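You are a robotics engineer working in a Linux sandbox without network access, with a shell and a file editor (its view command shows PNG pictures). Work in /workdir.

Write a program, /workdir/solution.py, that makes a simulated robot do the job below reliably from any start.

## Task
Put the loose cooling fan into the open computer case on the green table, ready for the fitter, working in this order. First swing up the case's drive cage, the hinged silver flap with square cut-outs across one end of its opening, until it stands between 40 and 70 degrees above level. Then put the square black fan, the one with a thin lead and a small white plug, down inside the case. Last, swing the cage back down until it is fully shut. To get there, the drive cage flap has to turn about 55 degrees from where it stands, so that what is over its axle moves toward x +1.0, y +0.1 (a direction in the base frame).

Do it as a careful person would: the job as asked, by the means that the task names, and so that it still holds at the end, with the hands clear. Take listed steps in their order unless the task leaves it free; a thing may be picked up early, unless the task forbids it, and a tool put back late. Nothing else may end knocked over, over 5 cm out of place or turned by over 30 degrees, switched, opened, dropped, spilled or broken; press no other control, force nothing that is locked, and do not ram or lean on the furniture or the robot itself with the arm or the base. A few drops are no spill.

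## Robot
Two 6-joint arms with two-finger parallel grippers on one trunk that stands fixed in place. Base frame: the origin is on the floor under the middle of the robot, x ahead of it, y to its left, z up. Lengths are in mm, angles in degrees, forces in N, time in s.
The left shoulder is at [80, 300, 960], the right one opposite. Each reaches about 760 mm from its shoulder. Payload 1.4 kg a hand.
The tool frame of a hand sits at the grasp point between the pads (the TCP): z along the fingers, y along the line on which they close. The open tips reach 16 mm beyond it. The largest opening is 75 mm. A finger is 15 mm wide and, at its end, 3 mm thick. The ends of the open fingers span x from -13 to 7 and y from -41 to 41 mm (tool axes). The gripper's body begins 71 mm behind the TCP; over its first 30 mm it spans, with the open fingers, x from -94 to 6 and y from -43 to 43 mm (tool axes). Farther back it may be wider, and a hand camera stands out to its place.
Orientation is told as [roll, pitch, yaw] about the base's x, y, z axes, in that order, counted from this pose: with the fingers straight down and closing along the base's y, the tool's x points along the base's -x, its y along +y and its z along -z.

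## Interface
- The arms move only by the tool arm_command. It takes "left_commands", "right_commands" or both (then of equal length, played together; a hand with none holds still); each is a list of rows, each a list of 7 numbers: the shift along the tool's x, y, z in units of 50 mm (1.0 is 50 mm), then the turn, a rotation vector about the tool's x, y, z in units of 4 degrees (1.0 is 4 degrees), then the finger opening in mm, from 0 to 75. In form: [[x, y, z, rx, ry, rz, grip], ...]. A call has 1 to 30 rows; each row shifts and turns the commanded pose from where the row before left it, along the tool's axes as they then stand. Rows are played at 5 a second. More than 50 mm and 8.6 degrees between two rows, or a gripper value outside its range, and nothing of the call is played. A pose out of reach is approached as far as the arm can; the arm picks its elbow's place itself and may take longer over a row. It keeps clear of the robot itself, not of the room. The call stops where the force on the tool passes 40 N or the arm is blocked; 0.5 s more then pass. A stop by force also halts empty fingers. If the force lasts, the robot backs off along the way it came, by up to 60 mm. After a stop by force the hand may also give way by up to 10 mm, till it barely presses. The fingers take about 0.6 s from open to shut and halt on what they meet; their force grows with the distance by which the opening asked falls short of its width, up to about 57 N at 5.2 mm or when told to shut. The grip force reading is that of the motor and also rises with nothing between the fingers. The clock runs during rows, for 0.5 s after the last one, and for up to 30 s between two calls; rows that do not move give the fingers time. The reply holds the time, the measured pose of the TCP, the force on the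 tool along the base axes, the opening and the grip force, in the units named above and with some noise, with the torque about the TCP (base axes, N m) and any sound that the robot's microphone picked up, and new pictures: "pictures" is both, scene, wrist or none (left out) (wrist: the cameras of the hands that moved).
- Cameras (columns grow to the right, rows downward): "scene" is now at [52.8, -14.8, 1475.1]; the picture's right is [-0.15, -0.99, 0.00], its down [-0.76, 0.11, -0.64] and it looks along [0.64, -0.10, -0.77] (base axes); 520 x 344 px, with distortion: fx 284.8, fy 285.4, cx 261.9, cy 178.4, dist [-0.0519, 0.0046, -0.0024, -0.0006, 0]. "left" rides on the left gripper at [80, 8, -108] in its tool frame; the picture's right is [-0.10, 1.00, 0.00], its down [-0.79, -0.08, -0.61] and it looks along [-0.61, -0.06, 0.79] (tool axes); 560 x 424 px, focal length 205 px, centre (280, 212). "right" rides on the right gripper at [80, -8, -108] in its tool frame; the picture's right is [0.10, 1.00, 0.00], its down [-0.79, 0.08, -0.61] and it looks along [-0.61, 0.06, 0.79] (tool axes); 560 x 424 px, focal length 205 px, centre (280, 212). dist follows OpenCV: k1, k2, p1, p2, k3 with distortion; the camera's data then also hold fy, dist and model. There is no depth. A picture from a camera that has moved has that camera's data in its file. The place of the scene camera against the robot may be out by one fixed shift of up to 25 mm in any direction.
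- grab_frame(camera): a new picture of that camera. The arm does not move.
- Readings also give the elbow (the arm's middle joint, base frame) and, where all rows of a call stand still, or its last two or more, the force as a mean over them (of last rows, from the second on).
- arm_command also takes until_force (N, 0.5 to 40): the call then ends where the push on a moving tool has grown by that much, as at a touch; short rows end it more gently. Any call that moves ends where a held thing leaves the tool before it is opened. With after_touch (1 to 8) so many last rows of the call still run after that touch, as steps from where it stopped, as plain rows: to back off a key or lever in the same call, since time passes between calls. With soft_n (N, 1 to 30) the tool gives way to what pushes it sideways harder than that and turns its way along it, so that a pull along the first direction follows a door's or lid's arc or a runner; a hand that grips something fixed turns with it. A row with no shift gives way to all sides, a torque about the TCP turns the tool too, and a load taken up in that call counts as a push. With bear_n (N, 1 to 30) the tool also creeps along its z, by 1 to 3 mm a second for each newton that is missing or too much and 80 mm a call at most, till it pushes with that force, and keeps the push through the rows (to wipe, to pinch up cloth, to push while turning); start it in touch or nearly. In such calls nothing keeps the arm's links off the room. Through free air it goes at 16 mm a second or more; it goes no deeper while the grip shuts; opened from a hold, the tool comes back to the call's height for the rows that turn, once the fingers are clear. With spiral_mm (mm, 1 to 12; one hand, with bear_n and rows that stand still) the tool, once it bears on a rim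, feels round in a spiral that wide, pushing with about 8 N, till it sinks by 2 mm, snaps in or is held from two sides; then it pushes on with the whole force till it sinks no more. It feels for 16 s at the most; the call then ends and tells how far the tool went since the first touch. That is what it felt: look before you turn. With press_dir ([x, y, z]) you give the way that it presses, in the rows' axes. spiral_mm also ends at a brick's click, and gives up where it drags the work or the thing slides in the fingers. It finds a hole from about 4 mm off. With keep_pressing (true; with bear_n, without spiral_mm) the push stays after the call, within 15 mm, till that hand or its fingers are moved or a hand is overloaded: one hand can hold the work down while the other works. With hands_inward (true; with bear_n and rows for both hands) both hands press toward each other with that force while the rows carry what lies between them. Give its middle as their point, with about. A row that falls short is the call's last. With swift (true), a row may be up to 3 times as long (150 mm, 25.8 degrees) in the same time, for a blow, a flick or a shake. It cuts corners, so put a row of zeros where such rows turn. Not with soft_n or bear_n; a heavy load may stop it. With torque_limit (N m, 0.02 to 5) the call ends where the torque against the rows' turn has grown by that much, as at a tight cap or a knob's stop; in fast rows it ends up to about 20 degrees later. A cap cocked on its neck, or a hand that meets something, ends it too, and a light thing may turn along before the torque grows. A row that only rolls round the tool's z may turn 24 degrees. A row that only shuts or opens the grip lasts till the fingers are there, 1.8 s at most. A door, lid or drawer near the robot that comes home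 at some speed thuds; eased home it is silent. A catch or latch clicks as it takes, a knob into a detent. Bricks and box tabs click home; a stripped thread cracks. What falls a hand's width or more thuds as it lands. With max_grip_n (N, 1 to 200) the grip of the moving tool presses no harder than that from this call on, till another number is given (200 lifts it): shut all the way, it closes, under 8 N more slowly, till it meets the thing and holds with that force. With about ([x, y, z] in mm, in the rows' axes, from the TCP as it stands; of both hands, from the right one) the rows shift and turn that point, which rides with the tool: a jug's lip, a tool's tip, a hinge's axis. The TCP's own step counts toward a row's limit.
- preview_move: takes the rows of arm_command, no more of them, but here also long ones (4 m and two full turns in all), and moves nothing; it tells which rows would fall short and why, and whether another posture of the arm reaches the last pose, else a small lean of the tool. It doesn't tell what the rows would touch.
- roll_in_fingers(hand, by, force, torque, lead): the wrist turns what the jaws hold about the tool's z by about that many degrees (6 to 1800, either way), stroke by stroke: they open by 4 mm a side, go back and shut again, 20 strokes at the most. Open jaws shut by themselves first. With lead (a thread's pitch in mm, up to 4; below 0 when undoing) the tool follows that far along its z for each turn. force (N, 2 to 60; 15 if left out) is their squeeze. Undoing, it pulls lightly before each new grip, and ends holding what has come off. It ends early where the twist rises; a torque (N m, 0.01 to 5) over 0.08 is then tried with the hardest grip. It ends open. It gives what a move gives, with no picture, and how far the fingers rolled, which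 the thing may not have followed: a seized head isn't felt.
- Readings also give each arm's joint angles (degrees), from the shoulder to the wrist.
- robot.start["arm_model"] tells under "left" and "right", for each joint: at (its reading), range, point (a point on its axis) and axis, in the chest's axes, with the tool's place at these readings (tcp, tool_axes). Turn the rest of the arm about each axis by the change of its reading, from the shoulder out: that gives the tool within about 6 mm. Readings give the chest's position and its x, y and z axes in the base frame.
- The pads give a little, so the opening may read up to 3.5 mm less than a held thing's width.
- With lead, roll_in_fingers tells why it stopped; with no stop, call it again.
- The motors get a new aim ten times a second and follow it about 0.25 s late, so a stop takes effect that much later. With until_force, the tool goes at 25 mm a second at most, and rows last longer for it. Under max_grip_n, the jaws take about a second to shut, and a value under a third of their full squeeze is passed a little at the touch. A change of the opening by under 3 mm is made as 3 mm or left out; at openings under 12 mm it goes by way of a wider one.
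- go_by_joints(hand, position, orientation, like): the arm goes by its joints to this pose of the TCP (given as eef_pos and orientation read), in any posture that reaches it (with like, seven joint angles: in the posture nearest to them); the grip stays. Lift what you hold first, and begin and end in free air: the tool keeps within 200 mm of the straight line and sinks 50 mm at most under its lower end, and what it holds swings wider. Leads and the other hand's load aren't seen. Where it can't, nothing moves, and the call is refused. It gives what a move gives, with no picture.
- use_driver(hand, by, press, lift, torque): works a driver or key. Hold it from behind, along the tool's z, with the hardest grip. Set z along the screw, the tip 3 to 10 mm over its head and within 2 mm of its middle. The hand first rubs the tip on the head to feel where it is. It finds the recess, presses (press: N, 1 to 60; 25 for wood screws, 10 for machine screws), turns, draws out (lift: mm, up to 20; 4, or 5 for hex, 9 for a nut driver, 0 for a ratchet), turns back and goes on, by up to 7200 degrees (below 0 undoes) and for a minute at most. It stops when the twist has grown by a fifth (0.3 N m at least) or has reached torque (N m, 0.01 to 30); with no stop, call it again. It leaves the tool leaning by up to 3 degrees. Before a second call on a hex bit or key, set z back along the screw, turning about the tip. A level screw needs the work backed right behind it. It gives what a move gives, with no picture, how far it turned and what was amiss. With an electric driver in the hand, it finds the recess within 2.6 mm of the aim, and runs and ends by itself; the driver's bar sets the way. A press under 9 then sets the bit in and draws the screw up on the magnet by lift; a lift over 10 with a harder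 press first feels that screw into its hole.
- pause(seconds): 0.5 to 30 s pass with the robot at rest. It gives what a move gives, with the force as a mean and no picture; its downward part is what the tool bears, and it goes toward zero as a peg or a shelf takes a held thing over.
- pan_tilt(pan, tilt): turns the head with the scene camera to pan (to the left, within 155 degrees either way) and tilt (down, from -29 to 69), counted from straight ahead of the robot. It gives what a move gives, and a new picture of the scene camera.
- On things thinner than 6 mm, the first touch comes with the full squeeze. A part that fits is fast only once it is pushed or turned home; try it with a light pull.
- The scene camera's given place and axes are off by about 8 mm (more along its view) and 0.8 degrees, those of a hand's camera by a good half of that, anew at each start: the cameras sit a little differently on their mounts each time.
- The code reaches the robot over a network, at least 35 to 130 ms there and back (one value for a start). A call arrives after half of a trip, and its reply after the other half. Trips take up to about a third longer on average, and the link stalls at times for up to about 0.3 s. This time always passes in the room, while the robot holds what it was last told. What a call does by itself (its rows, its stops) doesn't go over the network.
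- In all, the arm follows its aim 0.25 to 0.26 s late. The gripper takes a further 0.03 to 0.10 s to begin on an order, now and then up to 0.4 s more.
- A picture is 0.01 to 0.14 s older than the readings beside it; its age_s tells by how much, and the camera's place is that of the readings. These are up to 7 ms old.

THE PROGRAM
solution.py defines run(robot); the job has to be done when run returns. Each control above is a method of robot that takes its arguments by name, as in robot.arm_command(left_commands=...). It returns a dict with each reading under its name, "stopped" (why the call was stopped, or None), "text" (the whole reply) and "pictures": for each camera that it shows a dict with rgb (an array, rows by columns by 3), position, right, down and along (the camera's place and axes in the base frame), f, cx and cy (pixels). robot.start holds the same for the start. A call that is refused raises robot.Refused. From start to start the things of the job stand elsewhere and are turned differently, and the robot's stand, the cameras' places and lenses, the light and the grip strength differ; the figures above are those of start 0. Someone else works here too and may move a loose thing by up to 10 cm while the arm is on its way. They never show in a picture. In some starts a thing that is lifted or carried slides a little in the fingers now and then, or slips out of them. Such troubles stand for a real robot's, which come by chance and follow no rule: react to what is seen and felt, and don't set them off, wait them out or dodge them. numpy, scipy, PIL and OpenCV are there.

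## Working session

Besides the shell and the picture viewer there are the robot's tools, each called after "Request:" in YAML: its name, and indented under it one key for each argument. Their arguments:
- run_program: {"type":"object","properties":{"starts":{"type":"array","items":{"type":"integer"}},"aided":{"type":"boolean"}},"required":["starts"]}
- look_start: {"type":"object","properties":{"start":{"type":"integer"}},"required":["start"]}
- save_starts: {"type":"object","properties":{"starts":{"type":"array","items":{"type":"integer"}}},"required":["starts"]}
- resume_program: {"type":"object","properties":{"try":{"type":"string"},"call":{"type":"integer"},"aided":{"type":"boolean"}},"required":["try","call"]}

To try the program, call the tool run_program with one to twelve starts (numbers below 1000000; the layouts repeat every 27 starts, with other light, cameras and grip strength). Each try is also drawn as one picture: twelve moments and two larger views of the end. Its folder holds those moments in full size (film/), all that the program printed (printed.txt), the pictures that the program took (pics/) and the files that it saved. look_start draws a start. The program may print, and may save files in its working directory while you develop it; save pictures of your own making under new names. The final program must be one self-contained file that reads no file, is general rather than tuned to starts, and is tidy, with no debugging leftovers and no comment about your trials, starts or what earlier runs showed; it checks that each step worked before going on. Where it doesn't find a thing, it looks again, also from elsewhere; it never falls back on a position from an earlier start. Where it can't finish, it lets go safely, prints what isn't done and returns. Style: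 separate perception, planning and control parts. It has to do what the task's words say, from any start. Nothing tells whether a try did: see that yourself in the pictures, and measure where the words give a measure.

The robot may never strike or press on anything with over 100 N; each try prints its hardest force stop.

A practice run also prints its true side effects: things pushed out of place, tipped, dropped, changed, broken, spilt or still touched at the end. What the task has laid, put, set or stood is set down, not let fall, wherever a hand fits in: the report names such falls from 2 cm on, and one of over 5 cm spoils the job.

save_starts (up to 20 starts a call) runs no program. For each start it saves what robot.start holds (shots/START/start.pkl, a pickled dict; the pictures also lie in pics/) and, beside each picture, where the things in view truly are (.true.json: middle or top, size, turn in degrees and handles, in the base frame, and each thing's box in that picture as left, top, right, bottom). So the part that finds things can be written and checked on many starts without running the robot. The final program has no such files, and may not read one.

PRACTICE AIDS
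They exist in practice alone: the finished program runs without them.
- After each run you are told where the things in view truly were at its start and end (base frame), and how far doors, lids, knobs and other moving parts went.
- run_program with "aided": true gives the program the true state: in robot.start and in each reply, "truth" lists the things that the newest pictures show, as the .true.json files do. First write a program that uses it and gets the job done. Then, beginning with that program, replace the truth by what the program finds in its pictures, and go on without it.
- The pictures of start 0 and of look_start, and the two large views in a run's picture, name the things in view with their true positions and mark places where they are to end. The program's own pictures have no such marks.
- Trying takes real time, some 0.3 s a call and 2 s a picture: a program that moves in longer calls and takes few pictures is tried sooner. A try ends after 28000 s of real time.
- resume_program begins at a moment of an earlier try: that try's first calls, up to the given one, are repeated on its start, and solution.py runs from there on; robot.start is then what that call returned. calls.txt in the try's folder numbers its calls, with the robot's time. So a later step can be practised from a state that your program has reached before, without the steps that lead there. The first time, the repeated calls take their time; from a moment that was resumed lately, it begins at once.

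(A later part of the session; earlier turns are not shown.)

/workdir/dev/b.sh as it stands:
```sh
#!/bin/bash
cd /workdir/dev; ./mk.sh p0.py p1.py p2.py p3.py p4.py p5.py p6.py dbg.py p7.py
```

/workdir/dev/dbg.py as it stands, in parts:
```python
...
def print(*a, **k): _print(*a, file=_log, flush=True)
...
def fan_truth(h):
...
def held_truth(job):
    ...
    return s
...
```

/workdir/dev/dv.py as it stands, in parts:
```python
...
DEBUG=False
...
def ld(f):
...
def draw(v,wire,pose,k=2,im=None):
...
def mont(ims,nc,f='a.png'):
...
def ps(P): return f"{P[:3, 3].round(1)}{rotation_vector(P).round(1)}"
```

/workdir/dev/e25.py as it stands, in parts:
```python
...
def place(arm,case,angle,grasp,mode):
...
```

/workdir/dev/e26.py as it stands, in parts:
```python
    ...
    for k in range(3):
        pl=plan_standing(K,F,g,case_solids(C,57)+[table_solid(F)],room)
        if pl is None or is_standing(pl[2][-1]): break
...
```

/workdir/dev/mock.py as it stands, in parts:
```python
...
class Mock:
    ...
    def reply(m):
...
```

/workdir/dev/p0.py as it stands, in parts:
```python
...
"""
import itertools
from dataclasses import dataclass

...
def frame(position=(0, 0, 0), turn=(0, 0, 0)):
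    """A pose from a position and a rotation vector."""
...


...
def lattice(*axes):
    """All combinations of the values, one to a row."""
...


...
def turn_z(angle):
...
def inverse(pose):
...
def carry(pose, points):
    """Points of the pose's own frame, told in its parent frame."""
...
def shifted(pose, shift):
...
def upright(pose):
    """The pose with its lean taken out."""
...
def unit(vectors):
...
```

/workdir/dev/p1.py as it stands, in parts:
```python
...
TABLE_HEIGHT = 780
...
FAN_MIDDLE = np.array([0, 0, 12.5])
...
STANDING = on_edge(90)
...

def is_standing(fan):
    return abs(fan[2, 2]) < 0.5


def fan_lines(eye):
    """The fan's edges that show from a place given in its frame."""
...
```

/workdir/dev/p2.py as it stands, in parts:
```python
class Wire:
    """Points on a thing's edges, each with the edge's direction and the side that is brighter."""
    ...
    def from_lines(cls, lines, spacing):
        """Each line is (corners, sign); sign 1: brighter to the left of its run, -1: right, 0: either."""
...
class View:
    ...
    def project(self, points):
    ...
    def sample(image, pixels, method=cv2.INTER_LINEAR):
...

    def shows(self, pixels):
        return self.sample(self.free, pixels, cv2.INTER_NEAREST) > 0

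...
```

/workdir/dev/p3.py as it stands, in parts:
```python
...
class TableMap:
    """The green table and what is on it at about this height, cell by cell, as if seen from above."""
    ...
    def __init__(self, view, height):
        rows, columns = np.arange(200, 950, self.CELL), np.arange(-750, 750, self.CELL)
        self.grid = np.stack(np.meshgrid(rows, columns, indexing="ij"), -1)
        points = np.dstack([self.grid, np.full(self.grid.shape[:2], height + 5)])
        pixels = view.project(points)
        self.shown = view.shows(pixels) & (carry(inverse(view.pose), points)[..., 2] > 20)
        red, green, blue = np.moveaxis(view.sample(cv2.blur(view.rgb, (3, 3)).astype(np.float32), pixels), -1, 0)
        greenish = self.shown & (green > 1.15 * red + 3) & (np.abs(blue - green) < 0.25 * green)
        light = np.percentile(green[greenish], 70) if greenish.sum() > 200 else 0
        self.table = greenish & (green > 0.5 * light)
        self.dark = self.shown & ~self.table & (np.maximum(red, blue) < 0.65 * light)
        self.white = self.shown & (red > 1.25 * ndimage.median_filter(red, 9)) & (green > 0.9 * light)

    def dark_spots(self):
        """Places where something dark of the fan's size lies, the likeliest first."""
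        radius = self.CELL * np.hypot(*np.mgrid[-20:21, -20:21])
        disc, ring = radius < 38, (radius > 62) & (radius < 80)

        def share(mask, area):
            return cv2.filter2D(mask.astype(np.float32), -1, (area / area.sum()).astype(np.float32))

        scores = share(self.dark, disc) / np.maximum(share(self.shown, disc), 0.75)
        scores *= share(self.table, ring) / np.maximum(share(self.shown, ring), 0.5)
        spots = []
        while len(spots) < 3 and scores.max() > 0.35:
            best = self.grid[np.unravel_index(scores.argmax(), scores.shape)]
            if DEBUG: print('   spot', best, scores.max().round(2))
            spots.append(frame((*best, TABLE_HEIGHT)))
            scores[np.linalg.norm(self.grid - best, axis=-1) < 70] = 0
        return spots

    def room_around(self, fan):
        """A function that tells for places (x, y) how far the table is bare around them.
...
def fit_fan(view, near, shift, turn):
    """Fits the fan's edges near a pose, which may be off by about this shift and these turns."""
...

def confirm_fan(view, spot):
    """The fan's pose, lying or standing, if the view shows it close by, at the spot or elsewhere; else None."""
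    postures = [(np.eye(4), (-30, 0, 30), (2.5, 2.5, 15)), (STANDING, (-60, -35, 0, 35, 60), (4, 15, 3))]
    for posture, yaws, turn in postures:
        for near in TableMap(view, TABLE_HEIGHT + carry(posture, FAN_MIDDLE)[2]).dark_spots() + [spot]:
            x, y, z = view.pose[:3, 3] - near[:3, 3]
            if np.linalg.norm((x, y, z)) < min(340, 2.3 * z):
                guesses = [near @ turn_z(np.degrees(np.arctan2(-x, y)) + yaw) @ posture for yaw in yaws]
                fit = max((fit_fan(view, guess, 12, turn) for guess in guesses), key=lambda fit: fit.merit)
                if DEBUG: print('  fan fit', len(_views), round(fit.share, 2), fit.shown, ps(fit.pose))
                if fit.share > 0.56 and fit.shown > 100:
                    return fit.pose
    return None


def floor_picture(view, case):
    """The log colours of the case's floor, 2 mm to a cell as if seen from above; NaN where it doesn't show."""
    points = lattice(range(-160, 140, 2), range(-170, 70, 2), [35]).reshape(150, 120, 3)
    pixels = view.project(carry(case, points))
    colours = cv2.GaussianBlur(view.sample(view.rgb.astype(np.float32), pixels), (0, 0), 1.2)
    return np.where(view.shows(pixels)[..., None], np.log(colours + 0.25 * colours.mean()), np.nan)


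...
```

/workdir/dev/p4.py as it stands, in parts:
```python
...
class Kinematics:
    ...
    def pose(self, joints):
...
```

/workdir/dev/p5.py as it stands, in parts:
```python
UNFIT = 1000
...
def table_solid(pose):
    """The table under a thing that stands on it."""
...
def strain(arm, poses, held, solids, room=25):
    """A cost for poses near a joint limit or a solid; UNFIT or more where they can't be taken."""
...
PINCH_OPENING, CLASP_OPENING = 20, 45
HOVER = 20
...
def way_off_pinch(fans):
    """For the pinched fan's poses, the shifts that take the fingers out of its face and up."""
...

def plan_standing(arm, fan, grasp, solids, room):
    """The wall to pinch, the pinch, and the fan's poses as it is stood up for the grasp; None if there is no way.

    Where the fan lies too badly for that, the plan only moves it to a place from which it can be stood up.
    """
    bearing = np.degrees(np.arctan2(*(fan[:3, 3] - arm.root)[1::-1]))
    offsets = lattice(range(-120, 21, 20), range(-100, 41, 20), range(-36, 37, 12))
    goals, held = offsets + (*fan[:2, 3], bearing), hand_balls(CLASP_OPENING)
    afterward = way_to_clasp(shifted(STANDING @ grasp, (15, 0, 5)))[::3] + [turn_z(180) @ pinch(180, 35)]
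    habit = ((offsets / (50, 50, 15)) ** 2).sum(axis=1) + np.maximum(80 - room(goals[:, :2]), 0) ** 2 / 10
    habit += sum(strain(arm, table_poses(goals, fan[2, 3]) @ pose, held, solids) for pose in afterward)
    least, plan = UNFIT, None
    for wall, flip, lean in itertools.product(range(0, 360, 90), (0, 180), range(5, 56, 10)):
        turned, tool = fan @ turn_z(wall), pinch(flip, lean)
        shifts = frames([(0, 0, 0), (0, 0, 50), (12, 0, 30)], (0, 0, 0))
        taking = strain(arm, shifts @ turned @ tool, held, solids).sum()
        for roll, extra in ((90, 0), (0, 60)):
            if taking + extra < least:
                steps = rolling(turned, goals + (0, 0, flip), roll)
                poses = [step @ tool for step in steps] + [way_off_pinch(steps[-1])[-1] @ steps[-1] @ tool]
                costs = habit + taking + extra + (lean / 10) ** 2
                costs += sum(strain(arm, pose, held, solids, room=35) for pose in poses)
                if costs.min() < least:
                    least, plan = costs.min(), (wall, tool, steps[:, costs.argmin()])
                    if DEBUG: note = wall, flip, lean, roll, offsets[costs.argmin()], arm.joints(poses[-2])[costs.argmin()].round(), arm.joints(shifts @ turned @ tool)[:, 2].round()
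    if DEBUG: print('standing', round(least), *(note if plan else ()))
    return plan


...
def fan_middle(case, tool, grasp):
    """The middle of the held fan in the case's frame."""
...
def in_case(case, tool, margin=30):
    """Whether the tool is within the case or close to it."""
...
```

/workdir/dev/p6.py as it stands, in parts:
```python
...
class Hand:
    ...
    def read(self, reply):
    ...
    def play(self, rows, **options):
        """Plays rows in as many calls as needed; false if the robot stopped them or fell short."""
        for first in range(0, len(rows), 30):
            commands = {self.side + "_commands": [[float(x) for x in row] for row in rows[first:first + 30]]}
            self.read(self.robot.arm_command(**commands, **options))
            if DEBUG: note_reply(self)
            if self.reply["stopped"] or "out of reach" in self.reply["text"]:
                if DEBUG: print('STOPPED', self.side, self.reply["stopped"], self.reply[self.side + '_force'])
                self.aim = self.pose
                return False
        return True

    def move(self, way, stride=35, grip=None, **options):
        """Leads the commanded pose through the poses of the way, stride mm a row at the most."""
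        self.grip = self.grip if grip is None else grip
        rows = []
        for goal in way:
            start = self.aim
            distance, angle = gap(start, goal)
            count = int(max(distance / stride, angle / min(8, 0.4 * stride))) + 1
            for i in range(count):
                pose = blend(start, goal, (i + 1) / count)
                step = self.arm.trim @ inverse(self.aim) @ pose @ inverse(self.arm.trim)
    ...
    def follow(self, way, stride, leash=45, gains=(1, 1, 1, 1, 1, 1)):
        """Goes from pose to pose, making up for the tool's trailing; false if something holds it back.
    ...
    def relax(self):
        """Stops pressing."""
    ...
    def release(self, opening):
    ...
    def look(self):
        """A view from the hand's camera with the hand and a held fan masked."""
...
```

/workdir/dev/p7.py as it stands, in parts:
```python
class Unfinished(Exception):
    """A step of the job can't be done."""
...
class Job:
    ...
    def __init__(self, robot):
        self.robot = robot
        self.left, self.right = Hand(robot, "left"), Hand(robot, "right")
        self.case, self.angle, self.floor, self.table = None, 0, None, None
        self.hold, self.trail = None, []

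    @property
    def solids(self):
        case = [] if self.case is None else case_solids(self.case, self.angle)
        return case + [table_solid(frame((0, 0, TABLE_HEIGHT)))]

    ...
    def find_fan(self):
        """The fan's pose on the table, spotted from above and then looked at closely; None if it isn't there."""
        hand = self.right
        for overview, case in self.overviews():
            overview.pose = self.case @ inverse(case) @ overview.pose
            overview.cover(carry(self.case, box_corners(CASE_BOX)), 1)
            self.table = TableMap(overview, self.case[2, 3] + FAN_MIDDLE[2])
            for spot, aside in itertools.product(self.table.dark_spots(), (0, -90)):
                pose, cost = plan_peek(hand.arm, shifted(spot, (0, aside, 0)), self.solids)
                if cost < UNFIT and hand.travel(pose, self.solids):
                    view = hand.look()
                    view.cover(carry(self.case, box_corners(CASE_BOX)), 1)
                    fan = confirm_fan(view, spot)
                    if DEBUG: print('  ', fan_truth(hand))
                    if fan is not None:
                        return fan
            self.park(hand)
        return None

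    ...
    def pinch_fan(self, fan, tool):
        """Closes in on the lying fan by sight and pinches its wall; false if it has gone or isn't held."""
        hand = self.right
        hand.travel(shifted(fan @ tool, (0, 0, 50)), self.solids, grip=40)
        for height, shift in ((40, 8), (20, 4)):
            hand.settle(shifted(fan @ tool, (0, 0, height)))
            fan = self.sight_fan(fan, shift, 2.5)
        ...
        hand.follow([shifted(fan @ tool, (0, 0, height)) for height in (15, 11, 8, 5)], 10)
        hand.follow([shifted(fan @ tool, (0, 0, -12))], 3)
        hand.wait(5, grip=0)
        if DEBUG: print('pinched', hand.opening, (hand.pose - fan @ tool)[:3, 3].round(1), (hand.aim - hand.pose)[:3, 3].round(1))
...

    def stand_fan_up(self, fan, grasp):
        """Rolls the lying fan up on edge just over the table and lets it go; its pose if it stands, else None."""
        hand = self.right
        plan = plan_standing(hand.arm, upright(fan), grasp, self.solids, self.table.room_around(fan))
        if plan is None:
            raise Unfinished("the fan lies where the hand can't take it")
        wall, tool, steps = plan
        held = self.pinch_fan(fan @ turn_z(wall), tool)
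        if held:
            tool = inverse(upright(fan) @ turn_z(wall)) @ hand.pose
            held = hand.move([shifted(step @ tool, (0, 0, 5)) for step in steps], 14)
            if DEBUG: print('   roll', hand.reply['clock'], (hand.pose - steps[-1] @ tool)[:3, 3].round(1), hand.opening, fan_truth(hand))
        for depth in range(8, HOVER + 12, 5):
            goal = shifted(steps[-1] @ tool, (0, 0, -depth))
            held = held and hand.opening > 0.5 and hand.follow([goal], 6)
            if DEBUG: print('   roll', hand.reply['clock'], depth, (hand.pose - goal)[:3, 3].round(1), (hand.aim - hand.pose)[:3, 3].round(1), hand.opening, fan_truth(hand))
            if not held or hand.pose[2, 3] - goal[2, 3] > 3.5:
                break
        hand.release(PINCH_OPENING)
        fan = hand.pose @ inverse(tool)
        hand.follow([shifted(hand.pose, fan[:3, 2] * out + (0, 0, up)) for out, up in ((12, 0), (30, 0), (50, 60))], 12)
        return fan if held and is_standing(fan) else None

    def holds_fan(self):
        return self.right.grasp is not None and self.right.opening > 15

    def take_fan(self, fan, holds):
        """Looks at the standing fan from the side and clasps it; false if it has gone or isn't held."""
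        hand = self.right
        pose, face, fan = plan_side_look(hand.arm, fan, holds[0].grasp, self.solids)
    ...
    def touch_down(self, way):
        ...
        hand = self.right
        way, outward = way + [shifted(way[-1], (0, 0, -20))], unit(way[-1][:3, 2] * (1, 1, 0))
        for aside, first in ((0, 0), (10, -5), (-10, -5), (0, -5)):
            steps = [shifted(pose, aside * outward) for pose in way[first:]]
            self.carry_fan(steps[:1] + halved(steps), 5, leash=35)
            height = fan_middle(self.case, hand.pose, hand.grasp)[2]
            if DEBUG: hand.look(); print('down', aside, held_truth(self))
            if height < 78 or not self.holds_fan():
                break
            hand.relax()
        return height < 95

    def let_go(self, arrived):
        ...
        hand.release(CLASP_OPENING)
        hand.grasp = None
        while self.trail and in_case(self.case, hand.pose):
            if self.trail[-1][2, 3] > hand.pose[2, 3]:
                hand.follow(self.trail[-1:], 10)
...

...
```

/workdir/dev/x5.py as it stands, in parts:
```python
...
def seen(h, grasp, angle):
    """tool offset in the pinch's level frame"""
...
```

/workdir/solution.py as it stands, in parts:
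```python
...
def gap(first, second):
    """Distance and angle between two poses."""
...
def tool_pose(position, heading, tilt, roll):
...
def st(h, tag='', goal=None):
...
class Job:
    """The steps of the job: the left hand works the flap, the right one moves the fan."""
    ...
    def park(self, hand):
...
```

```bash
cd /workdir/dev; python3 - <<'E'
def sub(f,a,b):
    s=open(f).read(); assert s.count(a)==1,(f,a,s.count(a)); open(f,'w').write(s.replace(a,b))
# perception
sub('p3.py','''        red, green, blue = np.moveaxis(view.sample(cv2.blur(view.rgb, (3, 3)).astype(np.float32), pixels), -1, 0)
''','''        red, green, blue = view.colours(pixels)
''')
sub('p3.py','''        self.table = greenish & (green > 0.5 * light)
        self.dark = self.shown & ~self.table & (np.maximum(red, blue) < 0.65 * light)
''','''        self.view, self.dark_level = view, 0.65 * light
        self.table = greenish & (green > 0.5 * light)
        self.dark = self.shown & ~self.table & (np.maximum(red, blue) < self.dark_level)
''')
sub('p3.py','''    def dark_spots(self):
        """Places where something dark of the fan's size lies, the likeliest first."""
''','''    def is_black(self, fan):
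        """Whether nearly all that shows within the fan's outline is dark."""
        pixels = self.view.project(carry(fan, lattice(range(-38, 39, 4), range(-38, 39, 4), (0, 25))))
        red, _, blue = self.view.colours(pixels)
        dark, shown = np.maximum(red, blue) < self.dark_level, self.view.shows(pixels)
        if DEBUG: print('     black', round((dark & shown).sum() / max(shown.sum(), 1), 2))
        return (dark & shown).sum() > 0.78 * shown.sum()

    def dark_spots(self, centre, reach):
        """Places within reach of the centre where something dark of the fan's size lies, the likeliest first."""
''')
sub('p3.py','''        spots = []
''','''        scores *= np.linalg.norm(self.grid - centre[:2], axis=-1) < reach
        spots = []
''')
sub('p3.py','''rows, columns = np.arange(200, 950, self.CELL), np.arange(-750, 750, self.CELL)''','''rows, columns = np.arange(200, 950, self.CELL), np.arange(-850, 550, self.CELL)''')
old=open('p3.py').read(); a=old[old.index("def confirm_fan"):old.index("def floor_picture")]
sub('p3.py',a,'''def confirm_fan(view, spot):
    """The fan's pose, lying or standing, if the view shows it close by, at the spot or elsewhere; else None."""
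    postures = [(np.eye(4), (-30, 0, 30), (2.5, 2.5, 15)), (STANDING, (-60, -35, 0, 35, 60), (4, 15, 3))]
    eye = view.pose[:3, 3]
    reach = min(290, 2 * (eye[2] - TABLE_HEIGHT))
    for posture, yaws, turn in postures:
        table = TableMap(view, TABLE_HEIGHT + carry(posture, FAN_MIDDLE)[2])
        for near in table.dark_spots(eye, reach) + [spot]:
            x, y, _ = eye - near[:3, 3]
            guesses = [near @ turn_z(np.degrees(np.arctan2(-x, y)) + yaw) @ posture for yaw in yaws]
            fit = max((fit_fan(view, guess, 12, turn) for guess in guesses), key=lambda fit: fit.merit)
            if DEBUG: print('  fan fit', len(_views), round(fit.share, 2), fit.shown, ps(fit.pose))
            if fit.share > 0.56 and fit.shown > 100 and table.is_black(fit.pose):
                return fit.pose
    return None


''')
sub('p2.py','''    def shows(self, pixels):
''','''    def colours(self, pixels):
        """Red, green and blue at the pixels."""
        return np.moveaxis(self.sample(cv2.blur(self.rgb, (3, 3)).astype(np.float32), pixels), -1, 0)

    def shows(self, pixels):
''')
# planning
sub('p5.py','''def plan_standing(arm, fan, grasp, solids, room):''','''def plan_standing(arm, fan, grasp, solids, room, misses):''')
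sub('p5.py','''    Where the fan lies too badly for that, the plan only moves it to a place from which it can be stood up.
''','''    Where the fan lies too badly for that, the plan only moves it to a place from which it can be stood up.
    The more pinches have missed, the more readily another one than the best is chosen.
''')
sub('p5.py','''    least, plan = UNFIT, None
''','''    least, plan, chance = UNFIT, None, np.random.default_rng(misses)
''')
sub('p5.py','''        taking = strain(arm, shifts @ turned @ tool, held, solids).sum()
''','''        taking = strain(arm, shifts @ turned @ tool, held, solids).sum() + chance.uniform(0, 20 * misses)
''')
# control
sub('p6.py','''            if self.reply["stopped"] or "out of reach" in self.reply["text"]:
                if DEBUG: print('STOPPED', self.side, self.reply["stopped"], self.reply[self.side + '_force'])
                self.aim = self.pose
                return False
        return True
''','''            if self.reply["stopped"] or "out of reach" in self.reply["text"]:
                if DEBUG: print('STOPPED', self.side, self.reply["stopped"], self.reply[self.side + '_force'])
                self.aim = self.pose
                if not self.reply["stopped"]:
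                    self.anchor()
                return False
        return True

    def anchor(self):
        """Makes the measured pose the commanded one, which isn't known after a row that fell short."""
        names = "eef_pos", "orientation", "joint angles"
        position, orientation, joints = (list(self.reply[f"{self.side}_{name}"]) for name in names)
        with contextlib.suppress(self.robot.Refused):
            self.read(self.robot.go_by_joints(hand=self.side, position=position, orientation=orientation, like=joints))
        if DEBUG: print('anchored', self.reply['clock'], ps(inverse(self.aim) @ self.pose))
''')
sub('p0.py','import itertools\n','import contextlib\nimport itertools\n')
sub('p7.py','''        self.hold, self.trail = None, []
''','''        self.hold, self.trail, self.last_spots, self.misses = None, [], [], 0
''')
sub('p7.py','''            for spot, aside in itertools.product(self.table.dark_spots(), (0, -90)):
''','''            spots = self.last_spots + self.table.dark_spots(hand.arm.root, 720)
            for spot, aside in itertools.product(spots, (0, -90)):
''')
sub('p7.py','''        hand.follow([shifted(fan @ tool, (0, 0, -12))], 3)
''','''        hand.follow([shifted(fan @ tool, (0, 0, -6))] * 2, 3)
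''')
old=open('p7.py').read(); a=old[old.index("    def stand_fan_up"):old.index("    def holds_fan")]
sub('p7.py',a,'''    def stand_fan_up(self, fan, grasp):
        """Rolls the lying fan up on edge just over the table and lets it go; its pose if it stands, else None."""
        hand = self.right
        plan = plan_standing(hand.arm, upright(fan), grasp, self.solids, self.table.room_around(fan), self.misses)
        if plan is None:
            raise Unfinished("the fan lies where the hand can't take it")
        wall, tool, steps = plan
        rolled = False
        if self.pinch_fan(fan @ turn_z(wall), tool):
            tool = inverse(upright(fan) @ turn_z(wall)) @ hand.pose
            rolled = hand.move([shifted(step @ tool, (0, 0, 5)) for step in steps], 14) and hand.opening > 0.5
            if DEBUG: print('   roll', hand.reply['clock'], (hand.pose - steps[-1] @ tool)[:3, 3].round(1), hand.opening, fan_truth(hand))
            self.sink_fan(steps[-1] @ tool if rolled else hand.pose)
        self.misses += not rolled
        hand.release(PINCH_OPENING)
        fan = hand.pose @ inverse(tool)
        hand.follow(way_off_pinch(fan)[:, 0] @ hand.pose, 12)
        return fan if rolled and is_standing(fan) else None

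    def sink_fan(self, hover):
        """Lowers the pinched fan from the tool's hovering pose till it touches the table."""
        hand = self.right
        for depth in range(8, HOVER + 17, 5):
            goal = shifted(hover, (0, 0, -depth))
            if hand.opening < 0.5 or not hand.follow([goal], 6) or hand.pose[2, 3] - goal[2, 3] > 3.5:
                if DEBUG: print('   sunk', hand.reply['clock'], depth, (hand.pose - goal)[:3, 3].round(1), (hand.aim - hand.pose)[:3, 3].round(1), hand.opening, fan_truth(hand))
                return

''')
sub('p7.py','''        way, outward = way + [shifted(way[-1], (0, 0, -20))], unit(way[-1][:3, 2] * (1, 1, 0))
''','''        planned = way[-1][2, 3]
        way, outward = way + [shifted(way[-1], (0, 0, -25))], unit(way[-1][:3, 2] * (1, 1, 0))
''')
sub('p7.py','''            height = fan_middle(self.case, hand.pose, hand.grasp)[2]
            if DEBUG: hand.look(); print('down', aside, held_truth(self))
            if height < 78 or not self.holds_fan():
                break
            hand.relax()
        return height < 95
''','''            short = hand.pose[2, 3] - planned
            if DEBUG: hand.look(); print('down', aside, round(short), held_truth(self))
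            if short < 12 or not self.holds_fan():
                break
            hand.relax()
        return short < 30
''')
sub('p7.py','''        hand.grasp = None
''','''        hand.grasp = None
        self.last_spots = [] if self.case is None or in_case(self.case, hand.pose, 0) else [under(hand.pose)]
''')
sub('p1.py','''def is_standing(fan):''','''def on_table(place):
    """The level pose on the table under a place."""
    return frame((place[0], place[1], TABLE_HEIGHT))


def is_standing(fan):''')
sub('p7.py','[under(hand.pose)]','[on_table(hand.pose[:3, 3])]')
sub('p3.py','spots.append(frame((*best, TABLE_HEIGHT)))','spots.append(on_table(best))')
sub('p7.py','table_solid(frame((0, 0, TABLE_HEIGHT)))','table_solid(on_table((0, 0)))')
E
sed -i 's/\[table_solid(F)\],room)/[table_solid(F)],room,0)/' e26.py
cat > e39.py <<'E'
from dv import *
import dv,re
dv.DEBUG=True; dv._views=[]
for lg in sorted(glob.glob('/workdir/runs/030*/log.txt')+glob.glob('/workdir/runs/035*/log.txt')):
    run=lg.split('/')[-2]; seen=set()
    for l in open(lg):
        m=re.match(r'  fan fit (\d+) ([\d.]+) (\d+) \[([^]]*)\]\[([^]]*)\]\s*$',l)
        if m and m[1] not in seen:
            seen.add(m[1]); v,case,fl,d=ld(f'{run}/v{int(m[1]):02d}'); f=d['truth'].get('case fan')
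            out=[]; dv.print=lambda *a:out.append(a)
            P=confirm_fan(v,on_table(np.array(m[4].split(),float)))
            print(run,m[1],None if P is None else (round(np.linalg.norm(carry(P,FAN_MIDDLE)[:2]-f['centre'][:2])) if f else 'false'),[(a[2] if 'fit' in a[0] else 'b%.2f'%a[1]) for a in out if 'spot' not in a[0]])
E
time python3 e39.py
```

```text
030_start55 3 9 [0.76, 'b0.98']
030_start55 13 397 [0.51, 0.69, 'b0.99']
030_start55 14 401 [0.64, 'b0.98']
030_start55 15 9 [0.32, 0.14, 0.27, 0.32, 0.75, 'b0.95']
030_start59 3 8 [0.7, 'b0.96']
030_start59 10 7 [0.7, 'b0.96']
030_start59 16 None [0.5, 0.46, 0.32, 0.32]
030_start59 17 None [0.46, 0.33, 0.4]
030_start59 18 7 [0.74, 'b0.98']
030_start59 23 6 [0.74, 'b0.97']
030_start59 33 None [0.49, 0.53, 0.37, 0.34]
030_start59 34 None [0.47, 0.33, 0.41]
030_start59 35 3 [0.32, 0.35, 0.46, 0.32, 0.69, 'b0.94']
035_start12 6 2 [0.83, 'b0.98']
035_start12 11 2 [0.78, 'b0.98']
035_start14 6 6 [0.89, 'b1.00']
035_start14 11 7 [0.88, 'b0.99']
035_start14 19 None [0.5, 0.53, 0.34, 0.37]
035_start14 20 382 [0.59, 'b0.84']
035_start19 6 4 [0.86, 'b1.00']
035_start19 11 6 [0.86, 'b0.99']
035_start19 16 5 [0.79, 'b1.00']
035_start2 6 1 [0.67, 'b0.95']
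035_start24 6 11 [0.85, 'b0.98']
035_start24 12 None [0.46, 0.4, 0.4]
035_start24 13 None [0.49, 0.41, 0.41]
035_start24 14 9 [0.76, 'b0.87']
035_start24 19 None [0.49, 0.39, 0.45]
035_start24 20 None [0.48, 0.41, 0.41]
035_start24 21 10 [0.74, 'b0.88']
035_start7 6 2 [0.81, 'b1.00']
035_start7 11 1 [0.78, 'b1.00']
real	5m33.814s
user	5m15.573s
sys	0m25.563s
```

```bash
cd /workdir/dev; grep -n "fan fit\|spot\|true" /workdir/runs/035_start24/log.txt | sed -n '12,48p' | cut -c1-150; cat > e40.py <<'E'
from dv import *
ims=[]
for f,xy in [('030_start55/v13',(785,-566)),('030_start55/v14',(790,-568)),('035_start14/v20',(716,-609))]:
    v,case,fl,d=ld(f); P=confirm_fan(v,on_table(xy)); print(ps(P), v.pose[:3,3], d['truth'].get('graphics card'))
    v.rgb=(255*(v.rgb/255.)**0.6).astype(np.uint8)
    ims.append(draw(v,Wire.from_lines(fan_lines(carry(inverse(P),v.pose[:3,3])),3),P,k=1))
for f in ['035_start24/v12','035_start24/v13','035_start24/v14']:
    v,case,fl,d=ld(f); ims.append((255*(v.rgb[:,:,::-1]/255.)**0.6).astype(np.uint8))
mont(ims,3)
E
python3 e40.py
```

```text
44:  fan fit 8 0.87 216 [ 630.6 -122.1  787.1][   1.9   -0.5 -113.3] [ 0.  -0.7 -1.3][-0.1 -0.2  0.1] true [630.0, -125.0, 792.0] y68.0 t0 z[ 0. 25.]
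46:   roll 111.9 [0.5 2.1 6.5] 1.4 true [599.0, -154.0, 843.0] y2.0 t86 z[ 21. 105.]
47:   roll 113.0 8 [-0.3  1.1  2.3] [-0.2 -3.2 -3.9] 1.4 true [597.0, -155.0, 831.0] y2.0 t87 z[ 9. 94.]
48:   roll 114.0 13 [-1.1  0.8  1.5] [ 0.9 -4.  -5.4] 1.4 true [595.0, -153.0, 826.0] y2.0 t89 z[ 3. 89.]
49:   roll 114.9 18 [0.7 0.4 4. ] [ 0.2 -4.4 -9.4] 1.1 true [597.0, -153.0, 825.0] y2.0 t91 z[ 2. 87.]
50:  fan fit 9 0.23 235 [ 591.6 -151.8  804.8][  -6.7  126.6 -115.8] [ 7.3 29.5 10.2][-4.6 -5.9  2.2] true [594.0, -207.0, 794.0] y1.0 t179 z[ 0. 28.]
51:out true [594.0, -207.0, 794.0] y1.0 t179 z[ 0. 28.] plug [619.0, -258.0, 783.0]
53:   spot [ 836 -506] 0.92
54:   spot [ 596 -210] 0.82
55:   spot [744 518] 0.72
56:   spot [ 848 -518] 0.62
57:   spot [ 932 -546] 0.44
58:   spot [ 872 -446] 0.42
59:   spot [ 768 -486] 0.79
60:   spot [ 872 -514] 0.39
61:   spot [ 860 -358] 0.36
62:  fan fit 12 0.4 199 [ 788.5 -475.4  850.8][-75.9 -53.6  50.9]
63:   true [594.0, -207.0, 794.0] y1.0 t179 z[ 0. 28.]
64:   spot [ 856 -518] 0.58
65:   spot [ 880 -438] 0.39
66:   spot [ 912 -562] 0.37
67:   spot [ 768 -514] 0.78
68:   spot [ 896 -538] 0.43
69:  fan fit 13 0.41 169 [ 778.5 -502.4  857.9][-69.5 -74.6  69.2]
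70:   true [594.0, -207.0, 794.0] y1.0 t179 z[ 0. 28.]
71:   spot [ 848 -518] 0.9
72:   spot [ 608 -202] 0.82
73:   spot [ 496 -110] 0.68
74:  fan fit 14 0.76 240 [ 602.4 -201.7  786.6][-3.4 -2.9 90. ]
75:   true [594.0, -207.0, 794.0] y1.0 t179 z[ 0. 28.] plug [619.0, -258.0, 783.0]
77:  fan fit 15 0.81 216 [ 601.9 -204.8  788.2][ 0.  -4.1 -0.1] [-0.4 -3.1  1.6][ 0.3 -0.1 -0.2] true [594.0, -207.0, 794.0] y1.0 t179 z[ 0. 28.] plug
78:  fan fit 16 0.81 204 [ 600.4 -205.6  787.4][ 0.  -3.9 -0.2] [-1.6 -0.8 -0.7][-0.   0.2 -0. ] true [594.0, -207.0, 794.0] y1.0 t179 z[ 0. 28.] plug
80:   roll 198.0 8 [ 23.6  31.9 -49.9] [ -4.8  -2.6 -19.2] 0.0 true [595.0, -208.0, 793.0] y2.0 t179 z[ 0. 27.] plug [619.0, -258.0, 783.0]
81:out true [595.0, -208.0, 794.0] y2.0 t179 z[ 0. 28.] plug [619.0, -258.0, 783.0]
83:   spot [ 836 -506] 0.92
84:   spot [ 592 -214] 0.83
85:   spot [740 518] 0.72Traceback (most recent call last):
  File "/workdir/dev/e40.py", line 4, in <module>
    v,case,fl,d=ld(f); P=confirm_fan(v,on_table(xy)); print(ps(P), v.pose[:3,3], d['truth'].get('graphics card'))
                                                            ~~^^^
  File "/workdir/dev/dv.py", line 19, in ps
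    def ps(P): return f"{P[:3, 3].round(1)}{rotation_vector(P).round(1)}"
                         ~^^^^^^^
TypeError: 'NoneType' object is not subscriptable
```

View /workdir/dev/a.png

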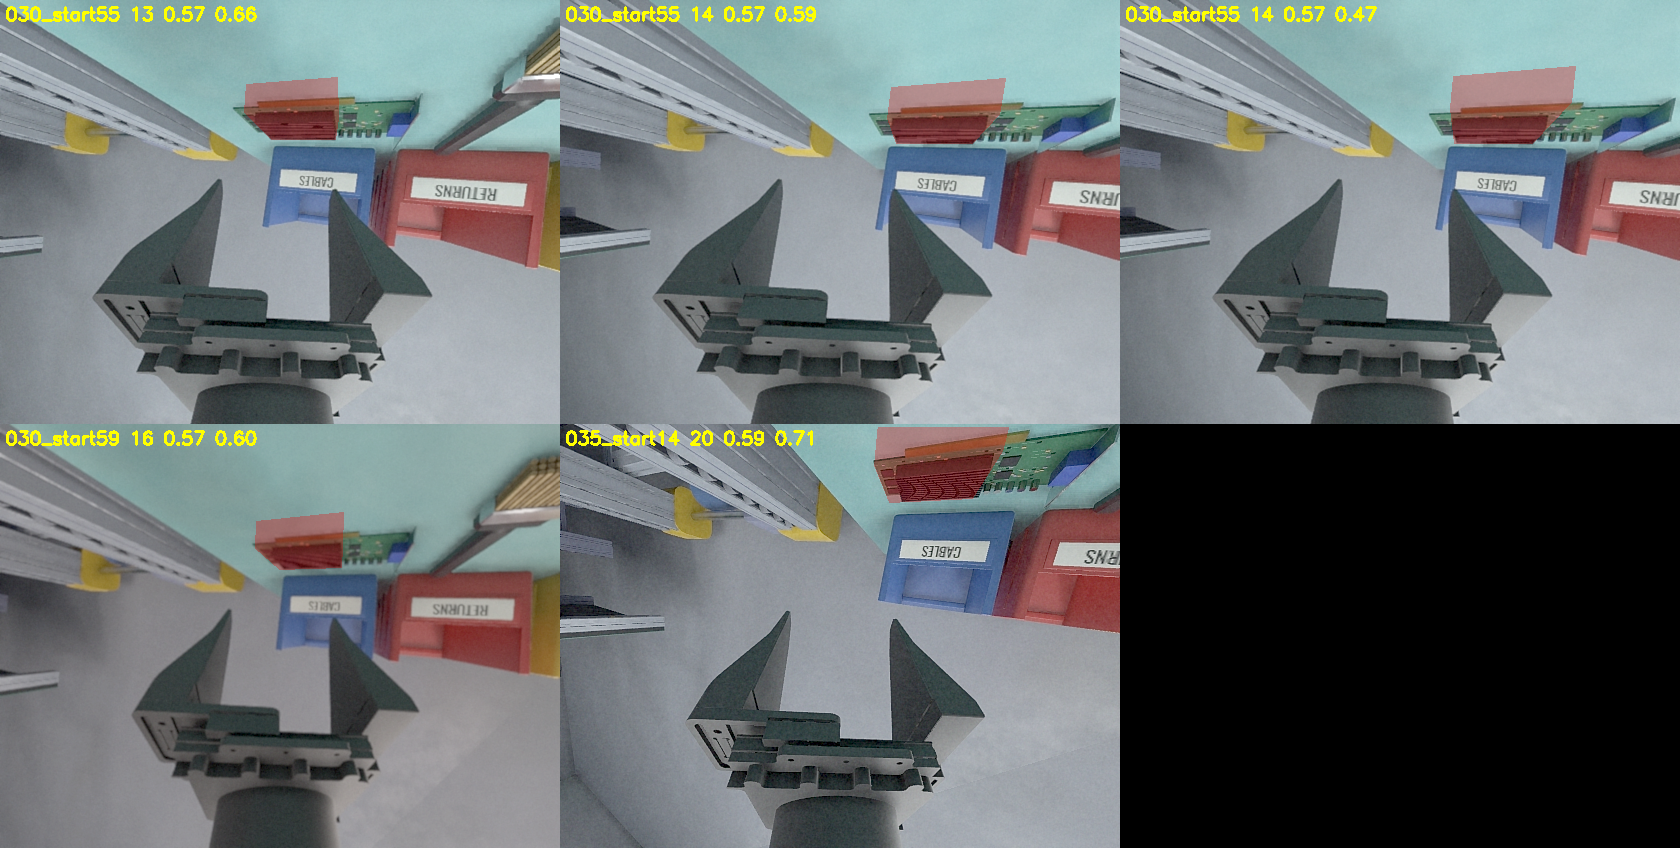

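```bash
cd /workdir/dev; python3 - <<'E'
def sub(f,a,b):
    s=open(f).read(); assert s.count(a)==1,(f,a,s.count(a)); open(f,'w').write(s.replace(a,b))
sub('p3.py','''    reach = min(290, 2 * (eye[2] - TABLE_HEIGHT))
''','''    reach = min(280, 1.7 * (eye[2] - TABLE_HEIGHT))
''')
sub('p3.py','''            if fit.share > 0.56 and fit.shown > 100 and table.is_black(fit.pose):
''','''            close = np.linalg.norm((eye - fit.pose[:3, 3])[:2]) < reach
            if close and fit.share > 0.58 and fit.shown > 100 and table.is_black(fit.pose):
''')
sub('p3.py','0.78 * shown.sum()','0.8 * shown.sum()')
E
cat > e40.py <<'E'
from dv import *
import re
for lg in sorted(glob.glob('/workdir/runs/030*/log.txt')+glob.glob('/workdir/runs/03[1-5]*/log.txt')):
    run=lg.split('/')[-2]; seen=set()
    for l in open(lg):
        m=re.match(r'  fan fit (\d+) ([\d.]+) (\d+) \[([^]]*)\]\[([^]]*)\]\s*$',l)
        if m and float(m[2])>0.54:
            v,case,fl,d=ld(f'{run}/v{int(m[1]):02d}'); e=v.pose[:3,3]-np.array(m[4].split(),float); print(m[2],round(np.hypot(*e[:2])),round(v.pose[2,3]-780),'%.2f'%(np.hypot(*e[:2])/(v.pose[2,3]-780)),end=' | ')
E
python3 e40.py; ./b.sh
```

```text
0.72 103 209 0.49 | 0.57 222 96 2.32 | 0.56 207 96 2.17 | 0.57 227 84 2.70 | 0.57 219 84 2.61 | 0.69 114 189 0.60 | 0.63 180 188 0.96 | 0.65 164 204 0.80 | 0.55 214 102 2.10 | 0.57 228 102 2.24 | 0.66 169 190 0.89 | 0.66 144 207 0.70 | 0.55 216 97 2.21 | 0.55 216 97 2.22 | 0.65 150 180 0.83 | 0.83 126 210 0.60 | 0.68 155 196 0.79 | 0.84 151 199 0.76 | 0.83 112 203 0.55 | 0.87 135 191 0.71 | 0.87 178 171 1.04 | 0.85 164 187 0.87 | 0.82 175 192 0.91 | 0.83 173 177 0.98 | 0.78 165 180 0.92 | 0.89 164 202 0.81 | 0.88 112 214 0.53 | 0.59 202 124 1.63 | 0.86 136 205 0.66 | 0.86 143 213 0.67 | 0.79 205 163 1.26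 | 0.67 153 196 0.78 | 0.85 164 187 0.88 | 0.76 133 188 0.71 | 0.74 135 190 0.71 | 0.77 177 199 0.89 | 0.78 113 217 0.52 | 
```

```bash
cd /workdir/dev; sed -i 's/min(280, 1.7 \* (eye/min(280, 1.5 * (eye/' p3.py; ./b.sh; cat >> ../solution.py <<'E'


def run(robot):
    job = Job(robot); h = job.right
    job.park(h)
    for goal in [tool_pose((800, -300, 1000), 0, 10, 0), tool_pose((450, -300, 1000), 90, 90, 90), tool_pose((450, -300, 1000), 70, 90, 0)]:
        print('move', h.move([goal]), h.reply['text'][:600]); st(h)
        job.park(h); st(h); print(gap(h.pose, h.aim))
E
```

```text
(no output)
```

Request:
run_program:
  starts: [0]
  aided: true

```text
start 0: the program ran to its end; ended at 20 s after 10 calls; force stops 0; side effects: none; picture: runs/036_start0/film.png
truly, at the start (base frame, mm): drive cage flap middle [749.0, 35.0, 932.0], turned to -0.0 degrees (shut 0.0, open 95.0); case fan middle [552.0, -289.0, 792.0], turned 179.0 degrees; computer case middle [657.0, 42.0, 860.0], turned -82.0 degrees; kitchen scale tare button middle [544.0, 315.0, 799.0], slid to -0.0 (shut 0.0, open 2.0); power supply fan rotor middle [475.0, 138.0, 883.0], turned to 0.0 degrees (shut 0.0, open 360.0); fan rotor middle [552.0, -289.0, 794.0], turned to -1.8 degrees (shut 0.0, open 360.0); fan plug middle [569.0, -354.0, 783.0], turned 178.0 degrees; fan lead middle [591.0, -271.0, 794.0]; card slot cover middle [501.0, -92.0, 841.0], turned -82.0 degrees; kitchen scale middle [630.0, 370.0, 789.0], turned -90.0 degrees; processor fan rotor middle [590.0, 11.0, 844.0], turned to -0.0 degrees (shut 0.0, open 360.0); pass stamp middle [780.0, -280.0, 815.0], turned -100.0 degrees; low-profile memory module middle [662.0, 22.0, 805.0], turned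 -82.0 degrees; top blue drawer cabinet drawer middle [628.0, -140.0, 537.0], slid to 0.0 (shut 0.0, open 315.0)
truly, at the end (base frame, mm): drive cage flap middle [749.0, 35.0, 932.0], turned to -0.0 degrees (shut 0.0, open 95.0); case fan middle [552.0, -289.0, 792.0], turned 179.0 degrees; computer case middle [657.0, 42.0, 860.0], turned -82.0 degrees; kitchen scale tare button middle [544.0, 315.0, 799.0], slid to -0.0 (shut 0.0, open 2.0); power supply fan rotor middle [475.0, 138.0, 883.0], turned to 0.0 degrees (shut 0.0, open 360.0); kitchen scale middle [630.0, 370.0, 789.0], turned -90.0 degrees; fan plug middle [569.0, -354.0, 783.0], turned 178.0 degrees; fan rotor middle [552.0, -289.0, 794.0], turned to -1.8 degrees (shut 0.0, open 360.0); processor fan rotor middle [590.0, 11.0, 844.0], turned to -0.0 degrees (shut 0.0, open 360.0); fan lead middle [591.0, -271.0, 794.0]; low-profile memory module middle [662.0, 22.0, 805.0], turned -82.0 degrees; card slot cover middle [501.0, -92.0, 841.0], turned -82.0 degrees
truly, parts that move: drive cage flap turns from 0 (shut) to 95 (open) degrees: -0 at the start, -0 to -0 on the way, -0 at the end; kitchen scale tare button slides from 0 (shut) to 2 (open) mm: -0 at the start, -0 to -0 on the way, -0 at the end; power supply fan rotor turns from 0 (shut) to 360 (open) degrees: 0 at the start, 0 to 0 on the way, 0 at the end; fan rotor turns from 0 (shut) to 360 (open) degrees: -1.8 at the start, -1.8 to -1.8 on the way, -1.8 at the end; processor fan rotor turns from 0 (shut) to 360 (open) degrees: -0 at the start, -0 to -0 on the way, -0 at the end; top blue drawer cabinet drawer slides from 0 (shut) to 315 (open) mm: 0 at the start, 0 to 0 on the way, 0 at the end
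```

```bash
cd /workdir/runs/036_start0; cat log.txt | cut -c1-330; cat calls.txt
```

```text
  TEXT 4.2 right hand out of reach, approached as far as the arm can: row 5 (row 5: joint 4 at its end (1 is at the shoulder); short by 23.0 mm and 1.0 degrees)
  TEXT 4.2 right hand out of reach, approached as far as the arm can: row 5 (row 5: joint 4 at its end (1 is at the shoulder); short by 23.0 mm and 1.0 degrees)
STOPPED right None [-9.0, 1.9, -4.4]
anchored 4.9 [0.3 0.  4.1][-0.1  0.3  0. ]
move False clock: 4.9
left_eef_pos: [397.8, 298.3, 885.1]
left_orientation: [-0.1, -0.1, -0.6]
left_force: [0.4, 0.0, 0.2]
left_ft_torque: [0.02, 0.0, -0.02]
left_gripper_width: 75.1
left_grip_force: 0.1
left_joint angles: [0.3, 26.7, 0.0, 93.2, 59.9, 89.9, -0.3]
left_elbow: [199.0, 299.0, 1196.1]
right_eef_pos: [489.9, -403.6, 996.8]
right_orientation: [0.6, -11.3, -17.2]
right_force: [5.6, -2.2, 2.6]
right_ft_torque: [-0.01, -0.01, 0.02]
right_gripper_width: 75.1
right_grip_force: 0.0
right_joint angles: [-13.9, 43.8, 0.0, 39.0, 85.9, 90.1, 3.3]
right_elbow: [257.1, -349.2, 1150.7]
chest position: [0.2
 4.9 p [ 489.9 -403.6  996.8] err [ 0.5 -0.1 -4.1] [0.2 0.3 0. ] F [5.6, -2.2, 2.6] w 75.1 0.0 | fan [552.0, -289.0, 792.0] 179.0 0 rotor -1.8 flap -0.0 
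 7.1 p [ 350.9 -450.3  998.3] err [ 0.9 -0.3 -1.7] [-0.1  0.6 -0.1] F [6.5, -1.8, 2.1] w 75.1 0.1 | fan [552.0, -289.0, 792.0] 179.0 0 rotor -1.8 flap -0.0 
(np.float64(1.9467922333931134), np.float64(0.640311630853669))
  TEXT 8.9 right hand out of reach, approached as far as the arm can: row 6 (row 6: joint 4 at its end (1 is at the shoulder); short by 12.0 mm and 7.0 degrees)
  TEXT 8.9 right hand out of reach, approached as far as the arm can: row 6 (row 6: joint 4 at its end (1 is at the shoulder); short by 12.0 mm and 7.0 degrees)
STOPPED right None [-1.5, 1.2, 0.4]
anchored 9.7 [ 0.2  0.3 -0. ][ 0.1 -0.   0. ]
move False clock: 9.7
left_eef_pos: [397.8, 298.3, 885.1]
left_orientation: [-0.1, -0.1, -0.5]
left_force: [-0.3, 0.5, 0.7]
left_ft_torque: [-0.04, -0.02, -0.04]
left_gripper_width: 75.1
left_grip_force: 0.1
left_joint angles: [0.3, 26.7, 0.0, 93.2, 59.9, 89.9, -0.3]
left_elbow: [199.0, 299.0, 1196.1]
right_eef_pos: [389.9, -385.6, 1000.2]
right_orientation: [36.4, -1.8, -17.3]
right_force: [0.0, 0.7, 0.2]
right_ft_torque: [-0.02, 0.02, 0.06]
right_gripper_width: 75.1
right_grip_force: 0.0
right_joint angles: [-29.5, 28.7, 0.0, 71.2, 87.3, 54.1, -15.1]
right_elbow: [188.0, -372.0, 1192.0]
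chest position:
 9.7 p [ 389.9 -385.6 1000.2] err [-0.1  0.3  0.2] [-0.1  0.  -0. ] F [0.0, 0.7, 0.2] w 75.1 0.0 | fan [552.0, -289.0, 792.0] 179.0 0 rotor -1.8 flap -0.0 
 11.4 p [ 350.9 -450.4  997.7] err [ 0.9 -0.4 -2.3] [0.6 0.4 0.1] F [1.0, -1.3, -0.1] w 75.1 0.1 | fan [552.0, -289.0, 792.0] 179.0 0 rotor -1.8 flap -0.0 
(np.float64(2.5019992006393266), np.float64(0.7211092412613486))
  TEXT 15.0 right hand out of reach, approached as far as the arm can: row 15 (row 15: joint 4, 5 at its end (1 is at the shoulder); short by 10.0 mm and 7.0 degrees)
  TEXT 15.0 right hand out of reach, approached as far as the arm can: row 15 (row 15: joint 4, 5 at its end (1 is at the shoulder); short by 10.0 mm and 7.0 degrees)
STOPPED right None [-3.7, 1.7, 0.2]
anchored 15.8 [ 0.6 -0.6 -0.5][ 0.1 -0.   0. ]
move False clock: 15.8
left_eef_pos: [397.8, 298.3, 885.1]
left_orientation: [-0.1, -0.1, -0.5]
left_force: [0.8, 1.0, 0.6]
left_ft_torque: [-0.03, 0.02, -0.02]
left_gripper_width: 75.1
left_grip_force: 0.2
left_joint angles: [0.3, 26.7, 0.0, 93.2, 59.9, 89.9, -0.3]
left_elbow: [199.0, 299.0, 1196.1]
right_eef_pos: [441.7, -309.3, 998.6]
right_orientation: [40.7, -84.3, 24.3]
right_force: [-0.2, -0.2, -0.5]
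right_ft_torque: [0.01, -0.02, -0.02]
right_gripper_width: 75.1
right_grip_force: 0.1
right_joint angles: [-26.6, 27.0, 0.0, 93.3, 82.3, 4.7, -108.9]
right_elbow: [185.0, -363.0, 1194.9]
chest positio
 15.8 p [ 441.7 -309.3  998.6] err [ 0.3 -0.7 -0.6] [ 0.   0.  -0.1] F [-0.2, -0.2, -0.5] w 75.1 0.1 | fan [552.0, -289.0, 792.0] 179.0 0 rotor -1.8 flap -0.0 
 20.2 p [ 348.  -447.4  994.8] err [-2.   2.6 -5.2] [0.9 1.  0.4] F [-3.4, 1.9, -3.9] w 75.1 0.0 | fan [552.0, -289.0, 792.0] 179.0 0 rotor -1.8 flap -0.0 
(np.float64(6.148170459575823), np.float64(1.4067627177948534))
1 2.6 s arm_command
2 4.2 s arm_command
3 4.9 s go_by_joints
4 7.1 s arm_command
5 8.9 s arm_command
6 9.7 s go_by_joints
7 11.4 s arm_command
8 15.0 s arm_command
9 15.8 s go_by_joints
10 20.2 s arm_command
```

```bash
cd /workdir/dev; ./b.sh
```

```text
(no output)
```

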